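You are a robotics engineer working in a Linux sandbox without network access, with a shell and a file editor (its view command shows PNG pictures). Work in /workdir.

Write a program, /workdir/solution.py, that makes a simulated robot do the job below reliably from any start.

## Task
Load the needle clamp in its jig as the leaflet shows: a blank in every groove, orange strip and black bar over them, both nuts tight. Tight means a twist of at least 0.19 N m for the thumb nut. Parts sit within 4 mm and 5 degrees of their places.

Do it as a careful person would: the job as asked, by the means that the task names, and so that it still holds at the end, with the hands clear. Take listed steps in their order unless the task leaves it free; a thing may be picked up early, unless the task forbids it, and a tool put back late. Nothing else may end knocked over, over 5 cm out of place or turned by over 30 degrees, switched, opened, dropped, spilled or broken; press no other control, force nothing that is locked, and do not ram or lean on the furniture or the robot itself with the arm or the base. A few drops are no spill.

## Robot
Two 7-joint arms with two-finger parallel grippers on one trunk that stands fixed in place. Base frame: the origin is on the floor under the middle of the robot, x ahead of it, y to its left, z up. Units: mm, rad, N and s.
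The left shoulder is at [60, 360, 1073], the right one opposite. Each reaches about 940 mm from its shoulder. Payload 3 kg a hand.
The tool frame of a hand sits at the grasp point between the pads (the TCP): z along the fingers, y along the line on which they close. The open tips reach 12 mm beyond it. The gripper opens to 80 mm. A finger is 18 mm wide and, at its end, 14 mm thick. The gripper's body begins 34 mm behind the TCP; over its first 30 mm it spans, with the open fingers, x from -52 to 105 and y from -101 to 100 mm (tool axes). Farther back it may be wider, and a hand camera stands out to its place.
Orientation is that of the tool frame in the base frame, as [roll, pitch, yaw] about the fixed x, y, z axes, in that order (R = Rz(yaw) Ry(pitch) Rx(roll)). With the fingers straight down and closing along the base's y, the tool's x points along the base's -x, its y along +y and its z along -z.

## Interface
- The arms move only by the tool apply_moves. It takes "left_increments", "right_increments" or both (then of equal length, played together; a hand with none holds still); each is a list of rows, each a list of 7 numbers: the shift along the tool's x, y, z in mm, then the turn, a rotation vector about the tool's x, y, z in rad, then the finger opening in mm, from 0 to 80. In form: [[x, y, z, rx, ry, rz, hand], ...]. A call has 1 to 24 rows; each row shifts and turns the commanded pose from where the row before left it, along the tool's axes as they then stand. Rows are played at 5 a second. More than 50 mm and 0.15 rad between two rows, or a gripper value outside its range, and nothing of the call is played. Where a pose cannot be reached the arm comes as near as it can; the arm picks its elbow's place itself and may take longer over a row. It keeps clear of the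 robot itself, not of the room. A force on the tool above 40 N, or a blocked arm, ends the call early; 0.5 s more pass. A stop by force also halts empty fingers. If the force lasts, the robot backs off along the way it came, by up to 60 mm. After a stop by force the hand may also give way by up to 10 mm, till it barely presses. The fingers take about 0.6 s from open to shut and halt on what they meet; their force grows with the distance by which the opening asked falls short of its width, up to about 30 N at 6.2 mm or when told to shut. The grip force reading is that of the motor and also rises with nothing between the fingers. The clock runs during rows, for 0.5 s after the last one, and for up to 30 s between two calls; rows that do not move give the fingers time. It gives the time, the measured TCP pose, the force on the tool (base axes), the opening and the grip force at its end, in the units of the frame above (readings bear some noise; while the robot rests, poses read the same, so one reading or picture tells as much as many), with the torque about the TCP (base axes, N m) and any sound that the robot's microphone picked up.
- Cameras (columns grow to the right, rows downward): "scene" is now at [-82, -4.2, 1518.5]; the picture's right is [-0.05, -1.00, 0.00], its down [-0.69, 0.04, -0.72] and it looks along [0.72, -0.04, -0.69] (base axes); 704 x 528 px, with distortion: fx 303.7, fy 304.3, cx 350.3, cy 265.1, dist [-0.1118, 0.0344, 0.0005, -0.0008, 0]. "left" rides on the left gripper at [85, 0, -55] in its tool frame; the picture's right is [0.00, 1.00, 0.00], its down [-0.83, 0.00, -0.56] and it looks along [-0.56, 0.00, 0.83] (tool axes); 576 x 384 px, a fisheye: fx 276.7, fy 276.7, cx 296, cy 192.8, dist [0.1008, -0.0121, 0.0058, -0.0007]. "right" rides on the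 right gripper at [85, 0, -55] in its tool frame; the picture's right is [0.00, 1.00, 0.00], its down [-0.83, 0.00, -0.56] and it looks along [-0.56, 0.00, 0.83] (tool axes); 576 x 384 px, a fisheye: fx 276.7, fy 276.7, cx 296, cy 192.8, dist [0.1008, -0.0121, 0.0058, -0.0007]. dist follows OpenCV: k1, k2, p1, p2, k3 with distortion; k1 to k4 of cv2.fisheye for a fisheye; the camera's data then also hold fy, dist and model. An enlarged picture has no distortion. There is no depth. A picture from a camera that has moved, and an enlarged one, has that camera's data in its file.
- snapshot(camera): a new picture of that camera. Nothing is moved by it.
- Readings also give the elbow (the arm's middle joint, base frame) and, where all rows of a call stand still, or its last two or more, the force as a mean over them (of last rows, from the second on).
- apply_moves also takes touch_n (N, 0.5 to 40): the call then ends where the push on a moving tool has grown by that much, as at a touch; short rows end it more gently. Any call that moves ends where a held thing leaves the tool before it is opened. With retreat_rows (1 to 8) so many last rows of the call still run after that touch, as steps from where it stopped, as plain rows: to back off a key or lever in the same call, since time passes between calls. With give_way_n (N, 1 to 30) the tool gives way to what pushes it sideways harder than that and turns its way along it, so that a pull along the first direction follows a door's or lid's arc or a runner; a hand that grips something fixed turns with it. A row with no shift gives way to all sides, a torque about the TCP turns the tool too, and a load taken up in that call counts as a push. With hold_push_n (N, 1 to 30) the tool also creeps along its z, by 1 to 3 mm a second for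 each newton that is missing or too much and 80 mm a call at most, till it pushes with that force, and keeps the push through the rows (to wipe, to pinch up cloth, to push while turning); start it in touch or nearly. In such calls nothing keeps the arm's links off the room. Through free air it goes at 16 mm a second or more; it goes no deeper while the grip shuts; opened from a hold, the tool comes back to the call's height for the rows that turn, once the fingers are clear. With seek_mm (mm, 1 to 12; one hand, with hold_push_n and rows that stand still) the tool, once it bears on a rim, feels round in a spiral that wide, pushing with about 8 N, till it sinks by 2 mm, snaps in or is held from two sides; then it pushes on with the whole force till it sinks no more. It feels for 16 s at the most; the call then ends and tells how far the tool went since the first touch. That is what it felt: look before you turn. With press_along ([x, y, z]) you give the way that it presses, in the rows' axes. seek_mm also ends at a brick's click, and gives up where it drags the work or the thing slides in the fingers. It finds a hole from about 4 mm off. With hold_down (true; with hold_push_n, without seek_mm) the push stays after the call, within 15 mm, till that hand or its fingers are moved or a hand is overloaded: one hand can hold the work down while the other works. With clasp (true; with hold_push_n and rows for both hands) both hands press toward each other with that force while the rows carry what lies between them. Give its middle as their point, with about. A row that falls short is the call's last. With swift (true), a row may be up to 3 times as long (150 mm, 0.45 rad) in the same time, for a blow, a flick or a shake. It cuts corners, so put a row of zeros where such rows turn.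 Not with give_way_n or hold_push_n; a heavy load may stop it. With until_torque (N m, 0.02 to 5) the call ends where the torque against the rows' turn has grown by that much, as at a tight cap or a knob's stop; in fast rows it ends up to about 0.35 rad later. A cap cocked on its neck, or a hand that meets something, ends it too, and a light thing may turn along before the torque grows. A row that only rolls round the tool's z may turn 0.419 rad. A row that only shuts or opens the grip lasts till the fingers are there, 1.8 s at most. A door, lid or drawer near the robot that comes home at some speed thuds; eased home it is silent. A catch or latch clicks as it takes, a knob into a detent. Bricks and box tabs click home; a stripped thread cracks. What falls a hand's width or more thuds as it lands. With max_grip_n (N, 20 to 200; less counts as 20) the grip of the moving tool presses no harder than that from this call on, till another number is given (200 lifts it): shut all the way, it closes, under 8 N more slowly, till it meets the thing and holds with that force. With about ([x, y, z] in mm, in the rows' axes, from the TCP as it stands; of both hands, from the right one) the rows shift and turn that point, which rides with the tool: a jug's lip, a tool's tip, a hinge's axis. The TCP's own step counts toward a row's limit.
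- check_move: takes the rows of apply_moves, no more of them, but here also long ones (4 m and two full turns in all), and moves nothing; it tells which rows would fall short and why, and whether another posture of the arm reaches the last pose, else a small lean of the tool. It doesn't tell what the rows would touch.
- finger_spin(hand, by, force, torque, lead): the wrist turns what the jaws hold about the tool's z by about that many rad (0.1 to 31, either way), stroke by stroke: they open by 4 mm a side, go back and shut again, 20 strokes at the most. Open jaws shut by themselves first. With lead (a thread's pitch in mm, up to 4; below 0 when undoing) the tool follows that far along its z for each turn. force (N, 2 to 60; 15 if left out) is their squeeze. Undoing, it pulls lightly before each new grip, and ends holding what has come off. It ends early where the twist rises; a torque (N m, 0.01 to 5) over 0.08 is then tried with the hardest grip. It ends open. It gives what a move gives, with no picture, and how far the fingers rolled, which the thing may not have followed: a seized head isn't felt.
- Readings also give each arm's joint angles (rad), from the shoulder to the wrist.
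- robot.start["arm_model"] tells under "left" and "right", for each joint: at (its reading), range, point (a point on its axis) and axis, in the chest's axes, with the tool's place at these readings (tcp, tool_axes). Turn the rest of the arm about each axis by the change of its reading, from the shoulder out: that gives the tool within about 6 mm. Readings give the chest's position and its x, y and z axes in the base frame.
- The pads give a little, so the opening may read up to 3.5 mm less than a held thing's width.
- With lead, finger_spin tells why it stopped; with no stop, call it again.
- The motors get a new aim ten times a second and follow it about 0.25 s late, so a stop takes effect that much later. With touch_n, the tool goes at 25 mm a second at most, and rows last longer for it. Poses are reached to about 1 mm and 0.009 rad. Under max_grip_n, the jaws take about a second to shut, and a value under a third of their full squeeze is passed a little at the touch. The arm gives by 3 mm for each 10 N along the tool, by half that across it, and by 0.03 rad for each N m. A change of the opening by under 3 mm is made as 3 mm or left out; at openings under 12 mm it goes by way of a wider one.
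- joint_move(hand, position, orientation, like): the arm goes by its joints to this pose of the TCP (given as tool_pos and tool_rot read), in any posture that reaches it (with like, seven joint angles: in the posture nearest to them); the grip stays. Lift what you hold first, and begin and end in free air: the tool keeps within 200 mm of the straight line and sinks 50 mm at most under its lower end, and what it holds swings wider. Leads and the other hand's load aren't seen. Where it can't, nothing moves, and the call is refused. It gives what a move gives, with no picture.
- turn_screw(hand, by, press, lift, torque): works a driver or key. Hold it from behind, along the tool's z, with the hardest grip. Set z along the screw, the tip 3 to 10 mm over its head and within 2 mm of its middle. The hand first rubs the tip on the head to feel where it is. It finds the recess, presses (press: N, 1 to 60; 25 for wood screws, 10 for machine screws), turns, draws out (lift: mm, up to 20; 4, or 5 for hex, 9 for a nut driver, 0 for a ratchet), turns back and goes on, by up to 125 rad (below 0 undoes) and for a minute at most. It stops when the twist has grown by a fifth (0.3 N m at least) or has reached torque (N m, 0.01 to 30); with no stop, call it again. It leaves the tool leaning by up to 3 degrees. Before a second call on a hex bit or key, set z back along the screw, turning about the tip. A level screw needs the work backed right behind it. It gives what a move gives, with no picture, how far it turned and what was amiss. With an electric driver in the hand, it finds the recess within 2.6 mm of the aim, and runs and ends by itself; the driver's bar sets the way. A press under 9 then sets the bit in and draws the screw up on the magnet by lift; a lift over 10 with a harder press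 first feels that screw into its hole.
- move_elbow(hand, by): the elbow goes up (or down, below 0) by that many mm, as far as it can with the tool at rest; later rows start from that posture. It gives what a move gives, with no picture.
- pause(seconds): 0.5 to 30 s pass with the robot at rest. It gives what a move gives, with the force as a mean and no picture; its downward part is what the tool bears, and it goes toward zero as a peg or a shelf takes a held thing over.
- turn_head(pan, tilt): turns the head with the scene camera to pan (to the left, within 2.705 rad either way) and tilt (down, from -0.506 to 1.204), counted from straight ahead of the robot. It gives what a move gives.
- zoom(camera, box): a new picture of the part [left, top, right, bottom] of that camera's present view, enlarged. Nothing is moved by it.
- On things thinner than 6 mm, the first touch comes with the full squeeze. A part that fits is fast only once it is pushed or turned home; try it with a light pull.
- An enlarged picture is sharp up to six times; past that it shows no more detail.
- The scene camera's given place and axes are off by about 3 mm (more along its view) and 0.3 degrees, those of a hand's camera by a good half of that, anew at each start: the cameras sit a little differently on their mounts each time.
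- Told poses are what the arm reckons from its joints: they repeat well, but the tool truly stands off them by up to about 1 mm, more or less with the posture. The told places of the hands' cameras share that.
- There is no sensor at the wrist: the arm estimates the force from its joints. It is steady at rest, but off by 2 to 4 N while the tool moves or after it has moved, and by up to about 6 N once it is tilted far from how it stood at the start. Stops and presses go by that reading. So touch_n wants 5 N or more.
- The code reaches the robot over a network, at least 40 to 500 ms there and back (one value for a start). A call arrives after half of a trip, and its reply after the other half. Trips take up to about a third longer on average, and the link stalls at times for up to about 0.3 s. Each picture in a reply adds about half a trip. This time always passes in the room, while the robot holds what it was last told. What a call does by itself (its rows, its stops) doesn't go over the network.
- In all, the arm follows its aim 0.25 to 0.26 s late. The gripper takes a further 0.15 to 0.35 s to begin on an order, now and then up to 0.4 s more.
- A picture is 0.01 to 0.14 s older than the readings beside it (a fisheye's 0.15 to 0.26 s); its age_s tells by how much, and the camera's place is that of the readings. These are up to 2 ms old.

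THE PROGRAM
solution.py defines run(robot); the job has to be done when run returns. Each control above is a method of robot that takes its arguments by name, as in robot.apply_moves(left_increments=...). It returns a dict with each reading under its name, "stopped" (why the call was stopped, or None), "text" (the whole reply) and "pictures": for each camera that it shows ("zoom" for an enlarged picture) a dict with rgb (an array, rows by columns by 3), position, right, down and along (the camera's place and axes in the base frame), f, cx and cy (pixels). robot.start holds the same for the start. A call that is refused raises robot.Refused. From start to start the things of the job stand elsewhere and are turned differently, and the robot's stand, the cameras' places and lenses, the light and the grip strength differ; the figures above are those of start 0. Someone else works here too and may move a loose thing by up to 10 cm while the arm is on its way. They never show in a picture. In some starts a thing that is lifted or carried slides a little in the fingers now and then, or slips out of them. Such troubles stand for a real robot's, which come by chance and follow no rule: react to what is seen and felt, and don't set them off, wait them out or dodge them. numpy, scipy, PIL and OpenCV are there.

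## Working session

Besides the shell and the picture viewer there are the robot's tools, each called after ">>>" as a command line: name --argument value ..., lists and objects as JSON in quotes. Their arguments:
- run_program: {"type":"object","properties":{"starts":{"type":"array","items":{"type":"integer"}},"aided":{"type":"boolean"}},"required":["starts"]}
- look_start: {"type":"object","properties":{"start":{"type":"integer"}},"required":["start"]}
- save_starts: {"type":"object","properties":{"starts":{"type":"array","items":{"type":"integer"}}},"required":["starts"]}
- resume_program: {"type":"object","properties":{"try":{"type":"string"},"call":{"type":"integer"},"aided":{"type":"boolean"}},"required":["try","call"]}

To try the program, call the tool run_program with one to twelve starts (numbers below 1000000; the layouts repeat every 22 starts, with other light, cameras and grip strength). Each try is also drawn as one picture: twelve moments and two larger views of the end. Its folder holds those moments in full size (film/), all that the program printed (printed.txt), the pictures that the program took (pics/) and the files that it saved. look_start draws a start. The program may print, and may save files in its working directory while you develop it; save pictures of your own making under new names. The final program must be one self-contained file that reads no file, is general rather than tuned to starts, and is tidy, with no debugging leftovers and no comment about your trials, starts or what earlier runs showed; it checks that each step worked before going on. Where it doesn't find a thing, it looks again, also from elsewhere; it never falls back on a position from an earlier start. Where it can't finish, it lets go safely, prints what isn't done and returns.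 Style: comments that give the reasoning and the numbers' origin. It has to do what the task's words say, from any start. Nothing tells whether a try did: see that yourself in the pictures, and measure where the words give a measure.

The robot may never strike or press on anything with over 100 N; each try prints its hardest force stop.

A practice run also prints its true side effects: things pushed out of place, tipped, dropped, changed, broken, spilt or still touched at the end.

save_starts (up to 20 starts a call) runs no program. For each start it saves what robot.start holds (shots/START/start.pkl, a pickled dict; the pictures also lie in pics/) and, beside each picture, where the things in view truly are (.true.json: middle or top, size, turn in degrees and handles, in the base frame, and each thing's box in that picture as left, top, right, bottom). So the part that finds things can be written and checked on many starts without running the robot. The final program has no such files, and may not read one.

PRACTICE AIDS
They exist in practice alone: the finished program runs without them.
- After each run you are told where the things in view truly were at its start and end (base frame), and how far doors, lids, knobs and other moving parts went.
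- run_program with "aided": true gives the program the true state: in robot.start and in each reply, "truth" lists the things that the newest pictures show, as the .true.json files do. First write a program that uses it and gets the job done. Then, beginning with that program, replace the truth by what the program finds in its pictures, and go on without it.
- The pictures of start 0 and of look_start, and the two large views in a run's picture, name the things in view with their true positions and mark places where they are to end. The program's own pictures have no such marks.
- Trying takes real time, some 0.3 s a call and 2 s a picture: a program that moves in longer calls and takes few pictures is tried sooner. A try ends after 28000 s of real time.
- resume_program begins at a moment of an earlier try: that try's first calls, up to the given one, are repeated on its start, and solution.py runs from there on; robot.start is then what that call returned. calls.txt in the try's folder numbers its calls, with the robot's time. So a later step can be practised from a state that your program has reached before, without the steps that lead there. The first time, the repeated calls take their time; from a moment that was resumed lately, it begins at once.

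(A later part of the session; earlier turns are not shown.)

```bash
cd /workdir; cat -n src/60_bench.py
```

```text
     1	# ---------------------------------------------------------------------------
     2	# Fitting things where they lie, and the room that is left for a hand.
     3	# ---------------------------------------------------------------------------
     4	
     5	FOUND = 0.55  # the share of its edges that a part has to show; a right fit has 0.65 to 1
     6	SURE = 0.75  # a share that a wrong fit doesn't get
     7	LEVEL = 1.2 * DEG  # a part that lies on anything else by one end is tilted by more
     8	
     9	
    10	def refine(views, shape, T, slack, rise=1.0):
    11	    """Fit a part that lies within `slack` mm of T and about `rise` mm of its height."""
    12	    swing = 1e-6 if shape is NUT else slack / norm(shape.points[:, :2], axis=1).max()
    13	    moves = grid_moves(x=(slack, slack / 8), y=(slack, slack / 8), z=(rise, max(rise / 2, 1)), rz=(swing, swing / 6))
    14	    T = search(views, shape, T, moves, slack / 10)
    15	    # A level part may seem tilted by as much as the camera is, some 0.2 degrees.
    16	    lean = 0.004 if tilt(T) < LEVEL else 0.04
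    17	    return fit(views, shape, T, [slack, slack, rise, lean, lean, swing], max(1.2, slack / 6))
    18	
    19	
    20	def refine_blank(view, T, slack=5):
    21	    """Fit a blank that lies on T's line, within `slack` mm along it."""
    22	    T = search([view], BLANK, T, grid_moves(x=(slack, 0.5), y=(1, 0.5)), 0.3)
    23	    return fit([view], BLANK, T, [2, 0.7, 0.3, 0, 0.003, 0.01], 0.8)
    24	
    25	
    26	def gleam(view, T, low, high):
    27	    """By how much a blank at T outshines what lies on both sides of it, along this stretch of it."""
    28	    axis = apply(T, np.outer(np.arange(low, high), X))
    29	    across = unit(np.cross(T[:3, 0], axis - view.eye))
    30	    points = axis[:, None] + span(4.5, 0.5)[:, None] * across[:, None]
    31	    seen = view.shows(points.reshape(-1, 3)).reshape(len(axis), -1).all(1)
    32	    if seen.sum() < 10:
    33	        return 0.0
    34	    light = np.median(view.sample(view.project(points[seen])).mean(2), axis=0)
    35	    return light[6:-6].max() / (max(light[:3].mean(), light[-3:].mean()) + 5) - 1
    36	
    37	
    38	GLEAMS = 0.4  # over the dark jig or the blue pallet a blank gives 0.8 or more, an empty place under 0
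    39	
    40	
    41	@functools.lru_cache(None)
    42	def hand_cloud(opening):
    43	    """Points all over the hand, with 3 mm to spare around all but the fingers."""
    44	    points = []
    45	    for i, corners in enumerate(hand_corners(opening)):
    46	        spare, step = (0, 2) if i < 6 else (3, 4)
    47	        corners = corners + spare * np.sign(corners - corners.mean(0))
    48	        for a, b, c in corners[ConvexHull(corners).simplices]:
    49	            n = int(max(norm(b - a), norm(c - a), norm(c - b)) / step) + 1
    50	            u, v = (w[np.add(*np.mgrid[:n + 1, :n + 1]) <= n] / n for w in np.mgrid[:n + 1, :n + 1])
    51	            cloud = a + np.outer(u, b - a) + np.outer(v, c - a)
    52	            points.append(cloud[np.unique(np.round(cloud / step), axis=0, return_index=True)[1]])
    53	    return np.vstack(points)
    54	
    55	
    56	def grasp(place, yaw, nod=0.0, cant=0.0):
    57	    """A hand's pose from above, in degrees: `nod` turns it about the line on which the fingers
    58	    close and lifts the camera's side, `cant` tips that line."""
    59	    return flat(place, yaw * DEG) @ DOWN @ turn(X, -cant * DEG) @ turn(Y, nod * DEG)
    60	
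    61	
    62	def tips_at(T, height, opening):
    63	    """The pose, raised or lowered till the fingertips' lowest corner is at this height."""
    64	    return raised(T, height - apply(T, np.vstack(hand_corners(opening)[:6]))[:, 2].min())
    65	
    66	
    67	def underside(name):
    68	    """Points, 2 mm apart, on which a thing can rest."""
    69	    low, high = bounds(name).min(0), bounds(name).max(0)
    70	    points = box(span(high[0] - BLANK_RADIUS, 2), span(high[1] - BLANK_RADIUS, 2), [low[2]])
    71	    if shape_of(name) is NUT:  # it stands on its boss
    72	        return box(span(4, 2), span(4, 2), [0])
    73	    if shape_of(name) is BLANK:
    74	        return points * (1, 0, 1)
    75	    if shape_of(name) in (STRIP, BAR):  # a stud under a hole doesn't carry them
    76	        return points[norm(np.abs(points[:, :2]) - (0, STUDS[1, 1]), axis=1) > 6]
    77	    return points
    78	
    79	
    80	class Relief:
    81	    """The height of what stands on the table, mm by mm, widened by a margin (or narrowed, below 0)."""
    82	
    83	    def __init__(self, table, things, margin=2):
    84	        self.heights = np.full(np.ptp(AREA, axis=0).astype(int), table, np.float32)
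    85	        for name, T in things.items():
    86	            for corners in shape_of(name).corners:
    87	                outline = cv2.convexHull(np.rint(apply(T, corners)[:, :2] - AREA[0]).astype(np.int32))
    88	                x, y, wide, long = cv2.boundingRect(outline)
    89	                mask = cv2.fillConvexPoly(np.zeros((long, wide), np.uint8), outline - (x, y), 1)
    90	                points = np.argwhere(mask.T) + (x, y) + AREA[0]
    91	                top = apply(T, Z * corners[:, 2].max())
    92	                cells = self.cells(points)
    93	                self.heights[cells] = np.maximum(self.heights[cells], top[2] - (points - top[:2]) @ T[:2, 2] / T[2, 2])
    94	        disc = cv2.getStructuringElement(cv2.MORPH_ELLIPSE, (2 * abs(margin) + 1,) * 2)
    95	        self.heights = (cv2.dilate if margin > 0 else cv2.erode)(self.heights, disc)
    96	
    97	    def cells(self, points):
    98	        return tuple(np.clip(np.rint(points[:, :2] - AREA[0]).astype(int), 0, np.array(self.heights.shape) - 1).T)
    99	
   100	    def gap(self, points):
   101	        """How far these points can sink before one of them touches."""
   102	        return (points[:, 2] - self.heights[self.cells(points)]).min()
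   103	
   104	    def settle(self, name, T, eye):
   105	        """The pose in which a thing rests, its middle as low as can be, on the line of sight to T."""
   106	        points, sight = underside(name), T[:3, 3] - eye
   107	        rows = np.column_stack([np.ones(len(points)), points[:, :2], -points[:, :2]])
   108	        for _ in range(3):
   109	            needed = self.heights[self.cells(apply(level(T), points))] - points[:, 2]
   110	            # The unknowns are its height and its slopes up and down; a slope costs a little.
   111	            z, *slopes = linprog([1, 2, 2, 2, 2], -rows, -needed).x
   112	            along_x, along_y = np.arctan(np.subtract(slopes[:2], slopes[2:]))
   113	            T = flat(eye + sight * (z - eye[2]) / sight[2], heading(T)) @ turn(Y, -along_x) @ turn(X, along_y)
   114	        return T
   115	
   116	
   117	# ---------------------------------------------------------------------------
   118	# What is where, and how a hand gets there.
   119	# ---------------------------------------------------------------------------
   120	
   121	TRIES = 6
   122	
   123	
   124	class Bench:
   125	    """Knows the things on the table, finds them anew, and picks them up and puts them down."""
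   126	
   127	    def __init__(self, robot):
   128	        self.robot = robot
   129	        self.left, self.right = Arm(robot, "left"), Arm(robot, "right")
   130	        self.table = 750.0  # a usual height, until it is measured
   131	        self.jig = None
   132	        self.seated = {}  # poses in the jig's frame
   133	        self.stock = {f"blank in slot {j}": shift(y=y, z=CARRIER + BLANK_RADIUS)  # poses in the pallet's frame
   134	                      for j, y in enumerate(GROOVES)}
   135	        self.loose = {}  # poses in the base frame
   136	        self.missing = {}  # where things that have gone were last
   137	
   138	    def things(self, *but):
   139	        known = dict(self.loose)
   140	        for base, parts in ((self.jig, {"jig": np.eye(4), **self.seated}), (self.loose.get("pallet"), self.stock)):
   141	            if base is not None:
   142	                known.update({name: base @ T for name, T in parts.items()})
   143	        return {name: T for name, T in known.items() if name not in but}
   144	
   145	    def among(self, view, things):
   146	        """The view, with these things as screens."""
   147	        view = copy.copy(view)
   148	        view.screens = view.screens + [(T, shape_of(name).solids) for name, T in things.items()]
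   149	        return view
   150	
   151	    def arms_for(self, place):
   152	        """Both arms, the nearer one first."""
   153	        return sorted((self.left, self.right), key=lambda arm: norm(place - arm.shoulder))
   154	
   155	    # -- Moving about -------------------------------------------------------
   156	
   157	    def route(self, arm, goal):
   158	        """Go up, across and down to a pose."""
   159	        start = arm.aim
   160	        ways = [start, goal]
   161	        if abs(arm.posture(start)[0] - arm.posture(goal)[0]) > 0.7 and max(start[0, 3], goal[0, 3]) > 700:
   162	            # A big turn is made where the camera can't swing into the leaflet behind the parts.
   163	            middle = (start[:3, 3] + goal[:3, 3]) / 2
   164	            middle[0] = min(start[0, 3], goal[0, 3], 700)
   165	            ways = [start, placed(start, middle), placed(goal, middle), goal]
   166	        points = np.vstack(hand_corners(arm.opening) + ([bounds(arm.load, arm.held)] if arm.load else []))
   167	        hang = max(T[2, 3] - apply(T, points)[:, 2].min()
   168	                   for a, b in zip(ways, ways[1:]) for T in [a] + arm.path(a, b, 45))
   169	        # As a rule the tallest thing is a stud in the jig; 10 mm are kept over it.
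   170	        tops = [bounds(name, T)[:, 2].max() for name, T in self.things().items()]
   171	        height = max(tops + [self.table + PLATE + STUD_TOP]) + 10 + hang
   172	        ways = [raised(T, max(0, height - T[2, 3])) for T in ways] + [goal]
   173	        arm.move(*[b for a, b in zip([start] + ways, ways) if not np.allclose(a, b)])
   174	
   175	    def park(self, arm, y=330.0):
   176	        """Stand back on the hand's own side, from where its camera has the whole table in view."""
   177	        # The lean takes the fingers out of the line of sight to the table's far side.
   178	        goal = pointing((500, arm.sign * y, self.table + 300), 0, (0.27, 0))
   179	        if norm(goal[:3, 3] - arm.aim[:3, 3]) > 15:
   180	            self.route(arm, goal)
   181	
   182	    def travel(self, arm, goal):
   183	        """Go to a pose over the table, with the other hand out of the way."""
   184	        self.park(self.left if arm is self.right else self.right)
   185	        self.route(arm, goal)
   186	
   187	    def overlook(self, arm, place):
   188	        """A picture from straight above, which has a place on the table in its middle, clear of the fingers."""
   189	        # The camera is 40 mm ahead of the TCP and has to stay short of the leaflet.
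   190	        x = min(place[0], self.jig[0, 3] + 60) - 88
   191	        if not arm.load:
   192	            arm.opening, arm.closed = 80.0, False
   193	        self.travel(arm, grasp((x, place[1], self.table + 115), 180, 34))
   194	        return arm.look()
   195	
   196	    # -- Finding things -----------------------------------------------------
   197	
   198	    def find_jig(self):
   199	        """Find the jig, and with it the table's height, where the two cameras' sight lines meet."""
   200	        views = [arm.look() for arm in (self.left, self.right)]
   201	        table = self.table
   202	        for _ in range(2):
   203	            seen = [spot(view, JIG, table + PLATE, table, 1) for view in views]
   204	            if not all(seen):
   205	                return False
   206	            (a, b), (p, q) = [view.eye for view in views], [found[0][:3, 3] for found in seen]
   207	            s, t = np.linalg.lstsq(np.stack([p - a, b - q], 1), b - a, rcond=None)[0]
   208	            rough = placed(seen[1][0], (a + s * (p - a) + b + t * (q - b)) / 2)
   209	            table = rough[2, 3] - PLATE
   210	        views = [arm.look(bounds("jig", rough)) for arm in (self.left, self.right)]
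   211	        fits = []
   212	        for T in (rough, rough @ shift(x=-75) @ turn(Z, np.pi)):  # its plate looks the same either way round
   213	            T = search(views, JIG, T, grid_moves(x=(14, 2), y=(14, 2), z=(14, 2), rz=(0.06, 0.02)), 1.5)
   214	            fits.append(fit(views, JIG, T, [5, 5, 5, 0.004, 0.004, 0.03], 2.5))
   215	        T, share = max(fits, key=lambda found: found[1])
   216	        if share > FOUND:
   217	            self.jig, self.table = level(T), T[2, 3] - PLATE
   218	        return share > FOUND
   219	
   220	    def survey(self):
   221	        for arm in (self.left, self.right):
   222	            arm.calibrate()
   223	        for y in (250, 150, 380):
   224	            for arm in (self.left, self.right):
   225	                self.park(arm, y)
   226	            if self.find_jig():
   227	                break
   228	        else:
   229	            raise Stuck("the jig is nowhere to be seen")
   230	        # From afar the height comes out a few mm wrong; the jig's size in a close view gives it better.
   231	        T, share = refine([self.overlook(self.right, apply(self.jig, (-37, 0, 0)))], JIG, self.jig, 8, rise=5.0)
   232	        if share < FOUND:
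   233	            raise Mishap("the jig is not where it seemed to be")
   234	        self.jig, self.table = level(T), T[2, 3] - PLATE
   235	        self.park(self.right)
   236	        # What is missed here is looked for again when its turn comes.
   237	        for arm, names in ((self.left, ["pallet"]), (self.right, ["jaw", "strip", "bar", "rest", "nut 0", "nut 1"])):
   238	            view = arm.look()
   239	            for name in names:
   240	                self.find_in(arm, view, name)
   241	
   242	    def pin_down(self, view, name, rough):
   243	        """Fit a thing that was spotted here: level, or else leaning on whatever is under it."""
   244	        shape, fits = shape_of(name), []
   245	        ground = Relief(self.table, self.things(name), -1)
   246	        # The jaw's red stop, by which it is spotted, is 24.5 mm off its middle.
   247	        ways = [rough, rough @ shift(x=49) @ turn(Z, np.pi)] if shape is JAW else [rough]
   248	        for teeth_off, way in itertools.product((0, -1, 1, -2, 2) if shape.ends else [0], ways):
   249	            T = way @ shift(y=teeth_off * PITCH)
   250	            if tilt(T) < LEVEL:
   251	                fits.append(refine([view], shape, T, 10, rise=0))
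   252	            for slack in (10, 5) if max([0] + [share for _, share in fits]) < SURE else ():
   253	                T = ground.settle(name, T, view.eye)
   254	                T, share = refine([view], shape, T, slack, rise=0 if tilt(T) < LEVEL else 3.0)
   255	                fits.append((T, share))
   256	            if max(share for _, share in fits) >= SURE:
   257	                break
   258	        return max(fits, key=lambda found: found[1])
   259	
   260	    def find_in(self, arm, view, name):
   261	        """Look for a loose thing all over a view, and take a closer look at each likely spot."""
   262	        shape, others = shape_of(name), self.things(name)
   263	        twins = [T[:3, 3] for other, T in others.items() if LOOKS[shape_of(other)][0] == LOOKS[shape][0]]
   264	        for z in self.table + np.array([CARRIER, 0] if shape in (STRIP, BAR) else [0, CARRIER]):
   265	            for rough in spot(view, shape, z, self.table, 3):
   266	                if any(norm(rough[:2, 3] - twin[:2]) < max(15, LOOKS[shape][2][2]) for twin in twins):
   267	                    continue
   268	                close = self.among(arm.look(bounds(name, rough)), others)
   269	                T, share = self.pin_down(close, name, rough)
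   270	                if share > FOUND and close.shows(apply(T, shape.edges(apply(inv(T), close.eye))[0])).mean() > 0.6:
   271	                    self.loose[name] = level(T) if tilt(T) < LEVEL else T
   272	                    self.missing.pop(name, None)
   273	                    return True
   274	        return False
   275	
   276	    def find(self, name):
   277	        """See to it that a loose thing's pose is known: look where it was last, then from afar
   278	        with either hand, then over each part of the table."""
   279	        if name in self.loose:
   280	            return
   281	        if name in self.missing:
   282	            place = self.missing[name][:3, 3]
   283	            arm = self.arms_for(place)[0]
   284	            if self.find_in(arm, self.overlook(arm, place), name):
   285	                return
   286	        for arm in (self.right, self.left):
   287	            self.park(arm)
   288	        for arm, y in itertools.product((self.right, self.left), (330, 130)):
   289	            self.park(arm, y)
   290	            if self.find_in(arm, arm.look(), name):
   291	                return
   292	        for y, x in itertools.product((-300, 50, 400), (-190, 20)):
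   293	            place = apply(self.jig, (x, y, 0))
   294	            arm = self.arms_for(place)[0]
   295	            if self.find_in(arm, self.overlook(arm, place), name):
   296	                return
   297	        raise Stuck(f"the {name} is nowhere to be seen")
   298	
   299	    def lift_all(self, by):
   300	        """Each posture of an arm has its own mm of error in height, which all things share."""
   301	        self.table, self.jig = self.table + by, raised(self.jig, by)
   302	        self.loose = {name: raised(T, by) for name, T in self.loose.items()}
   303	
   304	    def look_again(self, view, name):
   305	        """Fit a loose thing to a new picture: someone may have moved it."""
   306	        shape, was = shape_of(name), self.loose[name]
   307	        T, share = refine([self.among(view, self.things(name))], shape, was, 8, rise=0 if shape is NUT else 2.5)
   308	        if share < FOUND or abs(T[2, 3] - was[2, 3]) > 4:
   309	            self.missing[name] = self.loose.pop(name)
   310	            raise Mishap(f"the {name} is not where it was")
   311	        if tilt(T) < LEVEL:
   312	            self.lift_all(T[2, 3] - was[2, 3])
   313	        self.loose[name] = level(T) if tilt(T) < LEVEL else T
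   314	
   315	    def register(self, view):
   316	        """Fit the jig, with the clamp as far as it is built, to this view."""
   317	        whole = JIG
   318	        for name in ("jaw", "strip", "bar"):
   319	            if name in self.seated:
   320	                whole = whole.joined(shape_of(name), self.seated[name])
   321	        T, share = refine([self.among(view, self.loose)], whole, level(self.jig), 4, rise=3.0)
   322	        if share < FOUND:
   323	            raise Mishap("the jig doesn't show as it should")
   324	        self.lift_all(T[2, 3] - self.jig[2, 3])
   325	        self.jig = T
   326	
   327	    # -- Picking up and putting down ----------------------------------------
   328	
   329	    def clear_grasp(self, arm, grasps, opening, ends):
   330	        """The first of the grasps that is in reach and clear at each end (the part's pose, a relief)."""
   331	        for G in grasps:
   332	            if all(arm.reaches(T @ G) and arm.reaches(raised(T @ G, 40)) for T, _ in ends) and \
   333	                    all(relief.gap(apply(T @ G, hand_cloud(opening))) > 0.4 for T, relief in ends):
   334	                return G
   335	        return None
   336	
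   337	    def grab(self, arm, name, goal):
   338	        """Feel down to this pose, shut the fingers, and check that they have the thing."""
   339	        thing = self.loose[name]
   340	        arm.move(raised(goal, 24))  # the tips are still over the tallest teeth
   341	        if arm.feel(goal):
   342	            # Up to 3 mm early it is the thing's support, which the tips mustn't press on as they shut.
   343	            if arm.pose[2, 3] > goal[2, 3] + 3:
   344	                raise Mishap(f"the fingers met something on their way to the {name}")
   345	            arm.rise(0.6)
   346	        arm.shut()
   347	        # The pads give, so the reading may lie up to 3.5 mm under the width.
   348	        if not max(width_of(name) - 4.5, 0.8) < arm.width < width_of(name) + 1.5:
   349	            raise Mishap(f"the fingers didn't get the {name}")
   350	        arm.load, arm.source, arm.held = name, self.loose.pop(name), inv(arm.pose) @ thing
   351	        arm.held[1, 3] = 0  # the fingers have centred it
   352	        arm.rise(12, step=4)
   353	
   354	    def take(self, arm, name, opening, plan):
   355	        """Pick a loose thing up; `plan` gives the grasp for the way that it is known to lie."""
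   356	        arm.opening, arm.closed = opening, False
   357	        # From this high the camera has most of the thing in view.
   358	        self.travel(arm, raised(self.loose[name] @ plan(), 45 if shape_of(name) is NUT else 75))
   359	        self.look_again(arm.look(bounds(name, self.loose[name])), name)
   360	        G = plan()
   361	        self.grab(arm, name, self.loose[name] @ G)
   362	
   363	    def set_down(self, arm, T, above=10):
   364	        """Carry the load to this pose, lower it till it touches, and let go."""
   365	        name, goal = arm.load, T @ inv(arm.held)
   366	        self.travel(arm, raised(goal, above))
   367	        arm.feel(raised(goal, -2))
   368	        self.loose[name] = T
   369	        arm.open()
   370	        arm.rise(45)
   371	
   372	    def free_spot(self, name):
   373	        """The place in front of the jig where a thing has most room around it, up to 45 mm."""
   374	        bare = Relief(self.table, self.things(name))
   375	        room = cv2.distanceTransform((bare.heights < self.table + 1).astype(np.uint8), cv2.DIST_L2, 5)
   376	        spots = [flat((*apply(self.jig, (x, y, 0))[:2], self.table), heading(self.jig))
   377	                 for y in (0, -65, 65, -130, 130, -195, 195, -260) for x in (-180, -225)]
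   378	        return max(spots, key=lambda T: min(room[bare.cells(apply(T, underside(name)))].min(), 45))
   379	
   380	    def recover(self):
   381	        """After a mishap: put back what is still held, note what was lost, and lift the hands clear."""
   382	        for arm in (self.left, self.right):
   383	            if arm.holds:
   384	                # It may hang crooked, so it is lowered gently from higher up.
   385	                arm.rise(30)
   386	                self.set_down(arm, arm.source, above=35)
   387	            elif arm.load:
   388	                self.missing[arm.load], arm.load = arm.pose @ arm.held, None
   389	                arm.rise(40)
   390	            elif arm.closed:
   391	                arm.open()
   392	
   393	    def persist(self, step, *args):
   394	        """Do a step, and begin it anew after each mishap."""
   395	        for _ in range(TRIES):
   396	            try:
   397	                self.recover()
   398	                return step(*args)
   399	            except (Mishap, self.robot.Refused) as mishap:
   400	                trouble = str(mishap)
   401	                print(f"Mishap: {trouble}.")
   402	        raise Stuck(trouble)
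   403	
   404	
```

```bash
cd /workdir; cat -n src/70_job.py
```

```text
     1	# ---------------------------------------------------------------------------
     2	# Grasps, in the frame of the part, each list with the best first.
     3	# ---------------------------------------------------------------------------
     4	
     5	NUT_OPENING = 38
     6	BLANK_OPENING, BLANK_RELEASE = 10, 7
     7	
     8	
     9	def flat_opening(name):
    10	    return round(width_of(name) + 11)
    11	
    12	
    13	@functools.lru_cache(None)
    14	def flat_grasps(name):
    15	    """Ways to hold the jaw, the strip or the bar across its width.
    16	
    17	    Near the middle its weight doesn't twist it. The nod lifts the camera, so that a stud or
    18	    a hole comes into view, and, like the cant, brings the wrist nearer to the shoulder.
    19	    """
    20	    middle, heights = (0, [2.0]) if name == "jaw" else (15, [-1.0, 1.0] if name == "strip" else [0.5, 1.2, 3.0])
    21	    ways = itertools.product((-1, 1), span(60, 15), (10, 20, 27), (0, 2, 4, 7, 10, 14), heights)
    22	    ways = sorted(ways, key=lambda w: 5 * w[0] + abs(w[1] - middle) / 6 + abs(w[2] - 27) / 6 + w[3] + w[4])
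    23	    return [tips_at(grasp((0, -side * along, 0), 90 * side, nod, -side * cant), height, width_of(name))
    24	            for side, along, nod, cant, height in ways]
    25	
    26	
    27	@functools.lru_cache(None)
    28	def blank_grasps():
    29	    """Ways to take a blank. A finger is too thick to fit between two of them, so the hand cants
    30	    toward the side that is free. The tips reach as far below its middle as there is room for."""
    31	    ways = itertools.product((-4, 0, 3, -8, -20, -32, 20), (14, 17, 20, 5), (27, 25, 23, 12, 0, -12, -25),
    32	                             (4.5, 3.5, 2.0, 1.0))
    33	    ways = sorted(ways, key=lambda w: abs(w[0] + 4) / 4 + abs(w[1] - 14) / 2 - 3 * w[3]
    34	                  + (abs(w[2] - 27) if w[3] > 3 else abs(w[2])) / 2)
    35	    return [turn(X, -cant * DEG) @ tips_at(grasp((along, 0, 0), 0, -nod), -depth, 0) for along, nod, cant, depth in ways]
    36	
    37	
    38	@functools.lru_cache(None)
    39	def far_nut_grasps():
    40	    """Ways to take a nut that lies far off: with the fingertips, the hand leaning, its camera on top."""
    41	    ways = itertools.product(span(90, 10), range(5, 50, 5), (0, 3))
    42	    ways = sorted(ways, key=lambda w: abs(w[0]) / 4 + abs(w[1] - 28) + 6 * w[2])
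    43	    return [tips_at(grasp((0, 0, 0), 180 + yaw, nod) @ shift(x=-out, z=-6.5 - out / 2), 2.0, NUT_OPENING)
    44	            for yaw, nod, out in ways]
    45	
    46	
    47	# The tips end level with the wheel's underside, so that they stay off the bar when the nut is down.
    48	NUT_GRASP = tips_at(grasp((0, 0, 0), 0), 3.5, NUT_OPENING)
    49	
    50	
    51	# ---------------------------------------------------------------------------
    52	# The job.
    53	# ---------------------------------------------------------------------------
    54	
    55	NUTS = ("nut 0", "nut 1")
    56	TIGHT = 0.19 + 0.03  # N m: what the task asks for, and what the wrist's own friction adds to the reading
    57	
    58	
    59	def in_groove(k):
    60	    return f"blank in groove {k}"
    61	
    62	
    63	class Job(Bench):
    64	    def __init__(self, robot):
    65	        super().__init__(robot)
    66	        self.tight = set()
    67	
    68	    def seat(self, name):
    69	        """Where a part belongs, in the jig's frame. The jaw has some play, and the rest go by it."""
    70	        jaw = self.seated.get("jaw", np.eye(4))
    71	        if name == "jaw":
    72	            return np.eye(4)
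    73	        if name in NUTS:
    74	            return jaw @ shift(*STUDS[NUTS.index(name)], STRIP_SEAT + STRIP_THICK + BAR_THICK)
    75	        return jaw @ shift(x=STUDS[0, 0], z=STRIP_SEAT + (name == "bar") * STRIP_THICK)
    76	
    77	    def put_aside(self, name, grasps, opening):
    78	        """Move a thing to the free table in front of the jig."""
    79	        there = self.free_spot(name)
    80	
    81	        def clear(arm):
    82	            ends = [(self.loose[name], Relief(self.table, self.things())),
    83	                    (there, Relief(self.table, {**self.things(), name: there}))]
    84	            return self.clear_grasp(arm, grasps, opening, ends)
    85	
    86	        def plan():
    87	            G = clear(arm)
    88	            if G is None:
    89	                raise Mishap(f"there is no room to take the {name}")
    90	            return G
    91	
    92	        arm = next((arm for arm in self.arms_for(self.loose[name][:3, 3]) if clear(arm) is not None), self.right)
    93	        self.take(arm, name, opening, plan)
    94	        self.set_down(arm, there)
    95	        self.look_again(arm.look(bounds(name, there)), name)
    96	
    97	    # -- The jaw, the strip and the bar -------------------------------------
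    98	
    99	    def note_seated(self, name):
   100	        """Count a part as seated if it is known to lie in its place."""
   101	        T = inv(self.jig) @ self.loose[name]
   102	        if name != "jaw" and abs(heading(T)) > np.pi / 2:  # either way round will do
   103	            T = T @ turn(Z, np.pi)
   104	            self.loose[name] = self.jig @ T
   105	        # The pocket has 2.6 mm of play. A part that has missed it, or a stud, lies 8 mm too high or more.
   106	        if (np.abs(bounds(name, T) - bounds(name, self.seat(name))) < (3, 3, 5)).all():
   107	            self.seated[name] = flat((*T[:2, 3], self.seat(name)[2, 3]), heading(T))
   108	            del self.loose[name]
   109	        return name in self.seated
   110	
   111	    def flat_grasp(self, name, grasps, taken_at=None):
   112	        """The first of the grasps with which the right hand can bring the part to its seat, or None."""
   113	        # The strip and the bar can be let go from higher up: the studs lead them.
   114	        there = raised(self.jig @ self.seat(name), 0 if name == "jaw" else 8)
   115	        ends = [(there, Relief(self.table, {**self.things(), name: there}))]
   116	        if taken_at is not None:
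   117	            ends.append((taken_at, Relief(self.table, self.things())))
   118	        return self.clear_grasp(self.right, grasps, flat_opening(name), ends)
   119	
   120	    def see_held(self, arm):
   121	        """Find the held part and the jig in one picture, so that the camera's own errors drop out.
   122	
   123	        Gives the part's pose. It can slide and turn between the pads.
   124	        """
   125	        view, shape, spread = arm.look(), shape_of(arm.load), [1, 3, 2, 0.04, 0.03, 0.01]
   126	        T, share = fit([view], shape, view.hand @ arm.held, spread, 2.0)
   127	        if share < SURE:
   128	            slid = search([view], shape, view.hand @ arm.held, grid_moves(y=(12, 1), z=(8, 1), rx=(0.2, 0.0125)), 0.7)
   129	            T, share = max((T, share), fit([view], shape, slid, spread, 2.0), key=lambda found: found[1])
   130	        if share < FOUND:
   131	            raise Mishap(f"the {arm.load} has shifted in the fingers")
   132	        arm.held = inv(view.hand) @ T
   133	        self.register(self.among(view, {arm.load: T}))
   134	        return T
   135	
   136	    def set_flat(self, arm):
   137	        """Carry the part over its seat, line it up by eye, lower it and let go."""
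   138	        name, misses = arm.load, 0
   139	        # It hovers 7 mm over what it has to find: the pocket's blocks or the studs.
   140	        hover = (8 if name == "jaw" else STUD_TOP) + 7 - self.seat(name)[2, 3]
   141	        self.travel(arm, raised(self.jig @ self.seat(name) @ inv(arm.held), hover))
   142	        for _ in range(2 * TRIES):
   143	            T = self.see_held(arm)
   144	            # A tilt about its length is the hand's cant, which is needed to reach.
   145	            seat = self.jig @ self.seat(name)
   146	            seat = seat @ turn(Y, rotvec(inv(seat) @ T)[1])
   147	            goal = seat @ inv(T) @ arm.pose
   148	            off = np.abs(bounds(name, raised(seat, hover)) - bounds(name, T)).max(0)
   149	            if misses == 2 or off[2] > 20 or not arm.reaches(raised(goal, -4) @ shift(z=-4)):
   150	                break
   151	            arm.correct(raised(goal, hover))
   152	            if (off > (1.0, 1.0, 3.0)).any():
   153	                continue
   154	            if name != "jaw":  # the far finger has to stay over the jaw's teeth, which are 20 mm high
   155	                goal = max(goal, tips_at(goal, self.jig[2, 3] + 21, arm.width), key=lambda G: G[2, 3])
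   156	            # The lead-ins rub with a few N, so it takes a little more to count as a touch.
   157	            arm.feel(raised(arm.aim, goal[2, 3] - arm.pose[2, 3] - (2 if name == "jaw" else 0)), TOUCH + 2)
   158	            if arm.pose[2, 3] < goal[2, 3] + 3:
   159	                self.missing[name] = self.jig @ self.seat(name)
   160	                arm.open()
   161	                arm.rise(70)
   162	                return
   163	            misses += 1
   164	            arm.rise(goal[2, 3] + hover - arm.pose[2, 3])
   165	        raise Mishap(f"the {name} won't go into its place as it is held")
   166	
   167	    def install(self, name):
   168	        """Bring the jaw, the strip or the bar from where it lies to its place, and look that it is there."""
   169	        def plan():
   170	            G = self.flat_grasp(name, flat_grasps(name), self.loose[name])
   171	            if G is None:
   172	                raise Mishap(f"there is no room to take the {name}")
   173	            return G
   174	
   175	        self.find(name)
   176	        if self.note_seated(name):
   177	            return
   178	        if self.flat_grasp(name, flat_grasps(name), self.loose[name]) is None:
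   179	            self.put_aside(name, flat_grasps(name), flat_opening(name))
   180	        self.take(self.right, name, flat_opening(name), plan)
   181	        self.set_flat(self.right)
   182	        view, seat = self.right.look(), self.jig @ self.seat(name)
   183	        self.register(self.among(view, {name: seat}))
   184	        T, share = fit([self.among(view, self.things("jig", "jaw"))], shape_of(name), self.jig @ self.seat(name),
   185	                       [1, 1, 2, 0.02, 0.02, 0.01], 2.0)
   186	        self.loose[name] = T
   187	        if share < FOUND or not self.note_seated(name):
   188	            del self.loose[name]
   189	            raise Mishap(f"the {name} doesn't lie in its place")
   190	        del self.missing[name]
   191	
   192	    # -- The blanks ---------------------------------------------------------
   193	
   194	    def groove(self, k):
   195	        return self.jig @ self.seated["jaw"] @ pose(BLANK_SEAT + Y * GROOVES[k])
   196	
   197	    def empty_grooves(self):
   198	        return [k for k in range(len(GROOVES)) if in_groove(k) not in self.seated]
   199	
   200	    def gleams_in(self, view, k):
   201	        # The stretch between the comb and the jaw has the dark plate behind it.
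   202	        return gleam(view, self.groove(k), -42, 5) > GLEAMS
   203	
   204	    def inspect_grooves(self, arm):
   205	        """Look which grooves have a blank. From two sides, one that lies too high shows out of line."""
   206	        filled = np.ones(len(GROOVES), bool)
   207	        for side in (arm.sign, -arm.sign):
   208	            view = self.overlook(arm, apply(self.jig, (-37, 90 * side, 0)))
   209	            self.register(view)
   210	            filled &= [self.gleams_in(view, k) for k in range(len(GROOVES))]
   211	        for k in range(len(GROOVES)):
   212	            self.seated.pop(in_groove(k), None)
   213	            if filled[k]:
   214	                self.seated[in_groove(k)] = inv(self.jig) @ self.groove(k)
   215	
   216	    def release_pose(self, arm, k, held, relief):
   217	        """Where the hand lets a blank go over groove k: as low as the neighbours allow. None if nowhere."""
   218	        ways = []
   219	        for cant in (27, 24, 21, 18, 12, 6, 0):
   220	            goal = self.groove(k) @ turn(X, -cant * DEG) @ inv(unrolled(held, -Z))
   221	            drop = max(0.8, 0.5 - relief.gap(apply(goal, hand_cloud(BLANK_RELEASE))))
   222	            # The teeth are 8 mm high, and lead it from about there.
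   223	            if drop < 12 and arm.reaches(goal) and arm.reaches(raised(goal, 40)):
   224	                ways.append((drop + cant / 20, raised(goal, drop)))
   225	        return min(ways, key=lambda way: way[0])[1] if ways else None
   226	
   227	    def blank_grasp(self, arm, name, k):
   228	        """The hand's pose for taking this blank to groove k, or None."""
   229	        T, relief = self.things()[name], Relief(self.table, self.things(name))
   230	        for G in blank_grasps():
   231	            if self.clear_grasp(arm, [G], BLANK_OPENING, [(T, relief)]) is not None \
   232	                    and self.release_pose(arm, k, inv(G), relief) is not None:
   233	                return T @ G
   234	        return None
   235	
   236	    def take_blank(self, arm, name, k):
   237	        """Pick a blank up: one of the pallet's stock, or one that lies loose."""
   238	        def plan(name):
   239	            goal = self.blank_grasp(arm, name, k)
   240	            if goal is None:
   241	                raise Mishap("there is no room to take the next blank")
   242	            return goal
   243	
   244	        arm.opening, arm.closed = BLANK_OPENING, False
   245	        self.travel(arm, raised(plan(name), 35))
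   246	        view = arm.look()
   247	        if name in self.stock:
   248	            self.look_again(view, "pallet")
   249	            self.loose["blank"] = self.loose["pallet"] @ self.stock.pop(name)
   250	        was = self.missing["blank"] = self.loose.pop("blank")
   251	        T, share = refine_blank(view, was)
   252	        if share < FOUND:
   253	            raise Mishap("the next blank is not where it should be")
   254	        self.loose["blank"] = unrolled(T)
   255	        self.grab(arm, "blank", plan("blank"))
   256	
   257	    def set_blank(self, arm, k):
   258	        """Carry the blank to groove k, let it go there, and look that it lies in it."""
   259	        def plan():
   260	            goal = self.release_pose(arm, k, arm.held, Relief(self.table, self.things()))
   261	            if goal is None:
   262	                raise Mishap("the blank can't be put into its groove as it is held")
   263	            return goal
   264	
   265	        # From this height its near end shows against the dark plate, and tells if it has slid.
   266	        self.travel(arm, raised(plan(), 25))
   267	        view = arm.look()
   268	        self.register(self.among(view, {"blank": view.hand @ arm.held}))
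   269	        T, share = refine_blank(view, view.hand @ arm.held, 10)
   270	        if share > FOUND:
   271	            arm.held = arm.held @ shift(x=(inv(view.hand @ arm.held) @ T)[0, 3])
   272	        goal = plan()
   273	        arm.correct(raised(goal, 12))
   274	        if arm.feel(goal @ inv(arm.pose) @ arm.aim) and arm.pose[2, 3] > goal[2, 3] + 4:
   275	            raise Mishap("the blank met something on its way into the groove")
   276	        self.missing["blank"] = self.groove(k)
   277	        arm.open(BLANK_RELEASE)
   278	        arm.rise(40)
   279	        view = arm.look()
   280	        self.register(view)
   281	        if not self.gleams_in(view, k):
   282	            raise Mishap("the blank doesn't lie in its groove")
   283	        self.seated[in_groove(k)] = inv(self.jig) @ self.groove(k)
   284	        del self.missing["blank"]
   285	
   286	    def load_blank(self):
   287	        """Fill the first empty groove. Both rows are worked from one end, so the hand has a free side to cant to."""
   288	        if "blank" in self.missing and "blank" not in self.loose:
   289	            # One that has gone astray may lie in the way of the others, or in a groove after all.
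   290	            self.inspect_grooves(self.left)
   291	            if len(self.empty_grooves()) > len(self.stock):
   292	                place = self.missing["blank"][:3, 3]
   293	                self.find_in(self.left, self.overlook(self.left, place), "blank")
   294	            self.missing.pop("blank", None)
   295	        if not self.empty_grooves():
   296	            return
   297	        name = "blank" if "blank" in self.loose or not self.stock else list(self.stock)[-1]
   298	        self.find("pallet" if name in self.stock else name)
   299	        k = self.empty_grooves()[0]
   300	        arm = self.left if self.blank_grasp(self.left, name, k) is not None else self.right
   301	        self.take_blank(arm, name, k)
   302	        self.set_blank(arm, k)
   303	
   304	    def cover_blanks(self):
   305	        """See to it that each groove has its blank, and only then lay the strip over them."""
   306	        self.find("strip")
   307	        if self.note_seated("strip"):
   308	            return
   309	        if Relief(self.table, {"jig": self.jig}).gap(apply(level(self.loose["strip"]), underside("strip"))) \
   310	                < self.loose["strip"][2, 3] - self.table - 1:
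   311	            self.put_aside("strip", flat_grasps("strip"), flat_opening("strip"))  # it lies on the jig
   312	        for _ in self.empty_grooves():
   313	            self.persist(self.load_blank)
   314	        self.inspect_grooves(self.left)
   315	        if self.empty_grooves():
   316	            raise Mishap("a groove is without its blank")
   317	        self.install("strip")
   318	
   319	    # -- The nuts -----------------------------------------------------------
   320	
   321	    def spinner(self, name):
   322	        """The arm that can stand most nearly upright over this nut's stud, and its pose there."""
   323	        place = apply(self.jig @ self.seat(name), NUT_GRASP[:3, 3])
   324	        for lean in np.arange(0, 8, 0.5) * DEG:
   325	            for arm in self.arms_for(place):
   326	                T = pointing(place, 0, lean * unit((place - arm.shoulder)[:2]))
   327	                if arm.reaches(T):
   328	                    return arm, T
   329	        raise Stuck("a stud is out of reach")
   330	
   331	    def nut_grasp(self, arm, name, grasps, things):
   332	        T = self.loose[name] = self.loose[name] @ turn(Z, -heading(self.loose[name]))  # it is round
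   333	        return self.clear_grasp(arm, grasps, NUT_OPENING, [(T, Relief(self.table, things))])
   334	
   335	    def fetch_nut(self, name):
   336	        """Bring a nut to where it can be taken from straight above, if it isn't there."""
   337	        self.find(name)
   338	        if self.nut_grasp(self.spinner(name)[0], name, [NUT_GRASP], self.things()) is None:
   339	            self.put_aside(name, far_nut_grasps(), NUT_OPENING)
   340	
   341	    def fetch_nut_early(self, name):
   342	        """Fetch a nut now if the clamp will stand in the hand's way to it later."""
   343	        self.find(name)
   344	        later = {**self.things(), **{part: self.jig @ self.seat(part) for part in ("jaw", "strip", "bar")}}
   345	        now, then = (self.nut_grasp(self.right, name, far_nut_grasps(), things) for things in (self.things(), later))
   346	        if now is not None and then is None:
   347	            self.fetch_nut(name)
   348	
   349	    def see_nut(self, arm, name, near):
   350	        """Find a nut and its stud in one picture. Gives the nut's place in the frame of its seat."""
   351	        view = arm.look()
   352	        T, share = refine([view], NUT, near, 3, rise=2.0)
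   353	        if share < FOUND:
   354	            raise Mishap(f"{name} doesn't show as it should")
   355	        self.register(self.among(view, {"nut": T}))
   356	        return (inv(self.jig @ self.seat(name)) @ T)[:3, 3]
   357	
   358	    def start_nut(self, name):
   359	        """Take a nut, line it up with its stud by eye, and set it over the stud's tip."""
   360	        def plan():
   361	            if self.nut_grasp(arm, name, [NUT_GRASP], self.things()) is None:
   362	                raise Mishap(f"there is no room to take {name}")
   363	            return NUT_GRASP
   364	
   365	        self.fetch_nut(name)
   366	        arm, upright = self.spinner(name)
   367	        self.take(arm, name, NUT_OPENING, plan)
   368	        stud = STUD_TOP - self.seat(name)[2, 3]  # how far it stands out of the bar
   369	        self.travel(arm, raised(upright, stud + 17))
   370	        for _ in range(2 * TRIES):
   371	            place = self.see_nut(arm, name, arm.pose @ arm.held)
   372	            off = -self.jig[:3, :3] @ (place * (1, 1, 0))
   373	            # Friction makes the arm overshoot small steps, so it gets a little less than the whole.
   374	            arm.move(shift(*0.8 * off[:2]) @ arm.aim)
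   375	            if norm(off) < 1.0:
   376	                start = arm.pose[2, 3]
   377	                arm.feel(raised(arm.aim, stud - place[2] - 9))
   378	                # The boss is bored out, so the nut sinks some 5 mm over the stud before its thread meets it.
   379	                if place[2] + arm.pose[2, 3] - start < stud - 3:
   380	                    return
   381	                arm.rise(start - arm.pose[2, 3])
   382	        raise Mishap(f"{name} won't go over its stud")
   383	
   384	    def wring(self, arm):
   385	        """Turn the nut on with the hardest grip, till the pads slip. Gives the twist that it took."""
   386	        # The wrist's friction shows in the reading, so it is first turned the same way, empty.
   387	        arm.move(arm.aim @ turn(Z, -0.6), arm.aim @ turn(Z, -0.5))
   388	        idle = arm.twist(6)
   389	        arm.shut()
   390	        twists = []
   391	        # A nut that is down is tight 20 degrees later, and the pads' hold on its knurl peaks every 30.
   392	        for _ in range(14):
   393	            arm.play([arm.aim @ turn(Z, 4.3 * DEG)])
   394	            twists.append(idle - arm.twist(3) if arm.aim[2, 2] > 0 else arm.twist(3) - idle)
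   395	        arm.open()
   396	        return np.convolve(twists, [0.5, 0.5], "valid").max()
   397	
   398	    def screw_on(self, name):
   399	        """Start a nut, run it down, and tighten it."""
   400	        arm, upright = self.spinner(name)
   401	        if name not in self.seated:
   402	            self.start_nut(name)
   403	            height = STUD_TOP - self.seat(name)[2, 3] - 5
   404	            self.seated[name] = self.seat(name)
   405	            arm.spin(2 * 2 * np.pi)
   406	        for _ in range(TRIES):
   407	            arm.opening, arm.closed = NUT_OPENING, False
   408	            arm.move(raised(upright, 25))
   409	            place = self.see_nut(arm, name, raised(self.jig @ self.seat(name), 2))
   410	            arm.feel(raised(self.spinner(name)[1], max(place[2], 0)))
   411	            if place[2] < 1.5:
   412	                twist = self.wring(arm)
   413	                print(f"{name}: twist {twist:.2f}")
   414	                if twist > TIGHT:
   415	                    self.tight.add(name)
   416	                    arm.rise(40)
   417	                    return
   418	            arm.spin(2 * np.pi * np.clip(place[2] + 0.5, 1, 2.5))
   419	        raise Stuck(f"{name} doesn't get tight")
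   420	
   421	    def work(self):
   422	        self.persist(self.survey)
   423	        for name in NUTS:
   424	            self.persist(self.fetch_nut_early, name)
   425	        self.persist(self.install, "jaw")
   426	        self.persist(self.cover_blanks)
   427	        self.persist(self.install, "bar")
   428	        for step in (self.fetch_nut, self.screw_on):
   429	            for name in NUTS:
   430	                self.persist(step, name)
   431	
   432	    def stand_back(self):
   433	        for arm in (self.left, self.right):
   434	            self.park(arm)
   435	
   436	
   437	def run(robot):
   438	    job = Job(robot)
   439	    try:
   440	        job.work()
   441	    except Stuck as stuck:
   442	        print(f"Stopped: {stuck}.")
   443	    job.persist(job.stand_back)
```

```bash
cd /workdir; cat dev/build.py; ls dev; cat dev/tail.py 2>/dev/null; cat dev/dv.py
```

```text
"""build.py [dev [main-file] [state.pkl]]: make solution.py from src/, with or without the logging tail."""
import sys,glob,base64
src=''.join(open(f).read() for f in sorted(glob.glob('/workdir/src/*.py'))).rstrip()+'\n'
if len(sys.argv)>1:
    src+='\n\n'+open('/workdir/dev/tail.py').read()
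    for a in sys.argv[2:]:
        if a.endswith('.pkl'): src+='\n_STATE=%r\n'%base64.b64encode(open(a,'rb').read())
        else: src+='\n'+open(a).read()
open('/workdir/solution.py','w').write(src)
compile(src,'solution.py','exec'); print(len(src.splitlines()),'lines')
build.py
dv.py
ev1.py
ik.py
lib0.py
log.sh
m_bl.py
m_flats.py
m_nut.py
m_nut2.py
m_scan.py
m_survey.py
m_tq.py
meas.py
mont.py
src_v1
tail.py
import pickle as _pk, base64 as _b64, time as _time, sys as _sys
np.set_printoptions(precision=2,suppress=True,linewidth=200)
_LOG=open('log.txt','w'); _print=print
def log(*a,**k): _print(*a,file=_LOG,flush=True,**k)
def print(*a): log('!!',*a); _print('#%d'%_N[0],*a)
note=print
_STATE=None; _N=[0]; _FITS=[]; _PICS=[]; _T0=_time.time()
def _show(T): return '%s %s'%(T[:3,3],rotvec(T)/DEG)
def _name(shape):
    for k,v in globals().items():
        if v is shape and k.isupper(): return k
    return 'shape'
class _Spy:
    def __init__(s,r): s._r=r; s.start=r.start; s.Refused=r.Refused
    def __getattr__(s,n):
        f=getattr(s._r,n)
        def g(**k):
            r=f(**k); _N[0]+=1
            for p in r.get('pictures',{}).values(): p['n']=_N[0]; _PICS.append(_N[0])
            if n not in('zoom','snapshot','check_move','pause'):
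                h=k.get('hand') or ('left' if 'left_increments' in k else 'right')
                o={a:b for a,b in k.items() if not a.endswith('increments') and a!='hand'}
                log('#%d t%.0f %s %s rows%d %s -> %s w%.1f g%.0f F%s %s'%(_N[0],r['t'],n[:6],h[0],len(k.get(h+'_increments',[])),o or '',np.array(r[h+'_tool_pos']),r[h+'_grip_width'],r[h+'_gripper_force'],np.array(r[h+'_contact_force']),(r['stopped'] or '')[:230]),'q',np.round(r[h+'_joint angles'],1))
                extra=[l for l in r['text'].split('\n') if not l.startswith(('t:','left_','right_','chest','head'))]
                if n not in('apply_moves','pause') or 'reach' in r['text'] or 'sound' in r['text'] or 'hold_push_n' in k or 'until_torque' in k: log('    TEXT',' | '.join(extra)[:700],'torque',r[h+'_ft_torque'])
                if r['stopped'] and 'changed by as much' not in r['stopped'] and 'twist at' not in r['stopped']: note(h,r['stopped'][:150])
                if 'reach' in r['text']: note('reach')
                if 'sound' in r['text']: note([l for l in r['text'].split('\n') if 'sound' in l])
            if 'truth' in r: _TRUTH[0]=r['truth']
            return r
        return g
_TRUTH=[None]
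def _truth():
    t=_TRUTH[0]
    if t: log('   TRUTH','; '.join('%s %s y%s t%s'%(x['name'][-6:],x['centre'],x['yaw'],x['tilt']) for x in (t['things'] if isinstance(t,dict) else t)))
_vinit=View.__init__
def _vi(s,picture,fix=np.eye(4)):
    _vinit(s,picture,fix); s.n=picture.get('n',0); s.fix=fix
View.__init__=_vi
_fit=fit
def fit(views,shape,T,spread,reach=1.5):
    T1,q=_fit(views,shape,T,spread,reach)
    if not _QUIET[0]:
        log('   fit',_name(shape),[v.n for v in views],_show(T1),'q%.2f'%q,'moved',(inv(T)@T1)[:3,3])
    _FITS.append(([(v.n,v.fix) for v in views],_name(shape),T1,q))
    return T1,q
_QUIET=[False]
def _save(job,tag):
    st={k:v for k,v in job.__dict__.items() if k not in('robot','left','right','arms')}
    for a in (job.left,job.right):
        d={k:v for k,v in a.__dict__.items() if k not in('robot','reply')}
        d['lens']=dict(d['lens'],rgb=np.zeros((384,576,3),np.uint8)[:1,:1]); st['_'+a.side]=d
    st['_n']=_N[0]
    _pk.dump(st,open('state_%03d_%s.pkl'%(_N[0],tag),'wb')); log('== checkpoint',tag,'call',_N[0],'real %.0f s'%(_time.time()-_T0))
def _load(robot):
    st=_pk.loads(_b64.b64decode(_STATE)); job=Job.__new__(Job); _N[0]=st.pop('_n')
    for side in('left','right'):
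        a=Arm.__new__(Arm); a.__dict__.update(st.pop('_'+side)); a.robot=robot; a.reply=robot.start
        a.lens['rgb']=np.zeros((384,576,3),np.uint8); setattr(job,side,a)
    job.__dict__.update(st); job.robot=robot
    if 'left_tool_pos' not in robot.start:
        job.left.reply=job.right.reply=robot.pause(seconds=0.5)
    return job
def _wrap(name):
    f=getattr(Job,name)
    def g(self,*a,**k):
        tag=name+''.join('_'+str(x).replace(' ','') for x in a if isinstance(x,(str,int,np.integer)))
        _save(self,tag); return f(self,*a,**k)
    setattr(Job,name,g)
for _n in ('install','load_blank','fetch_nut','screw_on','cover_blanks','inspect'):
    if hasattr(Job,_n): _wrap(_n)
def _tap(owner,name,fmt):
    f=getattr(owner,name) if owner else globals()[name]
    def g(*a,**k):
        r=f(*a,**k); log('   '+name,fmt(r,*a)); return r
    setattr(owner,name,g) if owner else globals().__setitem__(name,g)
_tap(Job,'see_nut',lambda r,*a:r)
_tap(Job,'see_held',lambda r,s,arm:_show(arm.held))
_tap(Bench,'find_in',lambda r,s,arm,v,name:(name,v.n,r,_show(s.loose[name]) if r else ''))
_tap(Job,'gleams_in',lambda r,s,v,k:'%d %.2f'%(k,gleam(v,s.groove(k),-42,5)))
_tap(Arm,'twist',lambda r,*a:'%.3f'%r)
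_run=globals().get('run')
def _main(robot): _run(robot)
def run(robot):
    try: _main(_Spy(robot))
    finally:
        _pk.dump(_FITS,open('fits.pkl','wb')); _pk.dump(_PICS,open('pics.pkl','wb')); log('real %.0f s, cpu %.0f s'%(_time.time()-_T0,_time.process_time()))
import glob,json,pickle,sys,os
import numpy as np, cv2
_src=''.join(open(f).read() for f in sorted(glob.glob('/workdir/src/*.py')))
exec(compile(_src,'solution','exec'),globals())
np.set_printoptions(precision=2,suppress=True,linewidth=160)
def callpic(run,n):
    d=glob.glob(f'/workdir/runs/{run}*')[0]; ns=pickle.load(open(d+'/pics.pkl','rb'))
    fs=sorted(glob.glob(d+'/pics/*_*.png'),key=lambda f:int(os.path.basename(f).split('_')[0]))[-len(ns):]
    return loadpic(run,os.path.basename(fs[ns.index(n)])[:-4])
def loadpic(run,n):
    f=glob.glob(f'/workdir/runs/{run}*/pics/{n:03d}_*.json')[0] if isinstance(n,int) else glob.glob(f'/workdir/runs/{run}*/pics/{n}.json')[0]
    d={k:(np.array(v) if isinstance(v,list) else v) for k,v in json.load(open(f)).items()}
    d['rgb']=cv2.imread(f[:-4]+'png')[...,::-1].copy(); return d
def overlay(view,*pairs,k=1):
    im=np.clip(view.rgb,0,255).astype('u1')[...,::-1].copy()
    if k!=1: im=cv2.resize(im,None,fx=k,fy=k,interpolation=cv2.INTER_CUBIC)
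    for (shape,T),col in zip(pairs,[(0,255,0),(255,0,255),(0,255,255),(255,255,0)]*9):
        P,_=shape.edges(apply(inv(T),view.eye)); P=apply(T,P); P=P[view.shows(P)]
        for u in view.project(P): cv2.circle(im,tuple(np.rint(((u+.5)*k-.5)*16).astype(int)),14,col,-1,cv2.LINE_AA,4)
    return im
def mont(ims,cols,out='/workdir/pics/m.png',scale=1):
    h=max(i.shape[0] for i in ims); w=max(i.shape[1] for i in ims)
    g=np.zeros(((len(ims)+cols-1)//cols*h,cols*w,3),np.uint8)
    for k,i in enumerate(ims): g[k//cols*h:k//cols*h+i.shape[0],k%cols*w:k%cols*w+i.shape[1]]=i
    if scale!=1: g=cv2.resize(g,None,fx=scale,fy=scale,interpolation=cv2.INTER_AREA)
    cv2.imwrite(out,g)
def toolT(d,h):
    return pose(d[h+'_tool_pos'],Rotation.from_euler('xyz',d[h+'_tool_rot']).as_rotvec())
def show(T): return '%s %s'%(T[:3,3],rotvec(T)/DEG)
def fitsheet(run,ns,cols=3,out='/workdir/pics/m.png',k=1,plain=False,scale=1,last=3):
    """overlay the fits made on pictures ns of a run"""
    d=glob.glob(f'/workdir/runs/{run}*')[0]; F=pickle.load(open(d+'/fits.pkl','rb')); ims=[]
    for n in ns:
        pic=callpic(run,n); mine=[(dict(vs)[n],nm,T,q) for vs,nm,T,q in F if n in dict(vs)]
        v=View(pic,mine[0][0] if mine else np.eye(4))
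        mine=[m for m in mine if m[1] in globals()][-last:]
        im=overlay(v,*([] if plain else [(globals()[nm],T) for _,nm,T,q in mine]),k=k)
        cv2.putText(im,f'{n} '+' '.join(f'{nm}:{q:.2f}' for _,nm,T,q in mine),(3,14),0,0.45,(0,255,255),1); ims.append(im)
    mont(ims,cols,out,scale)
```

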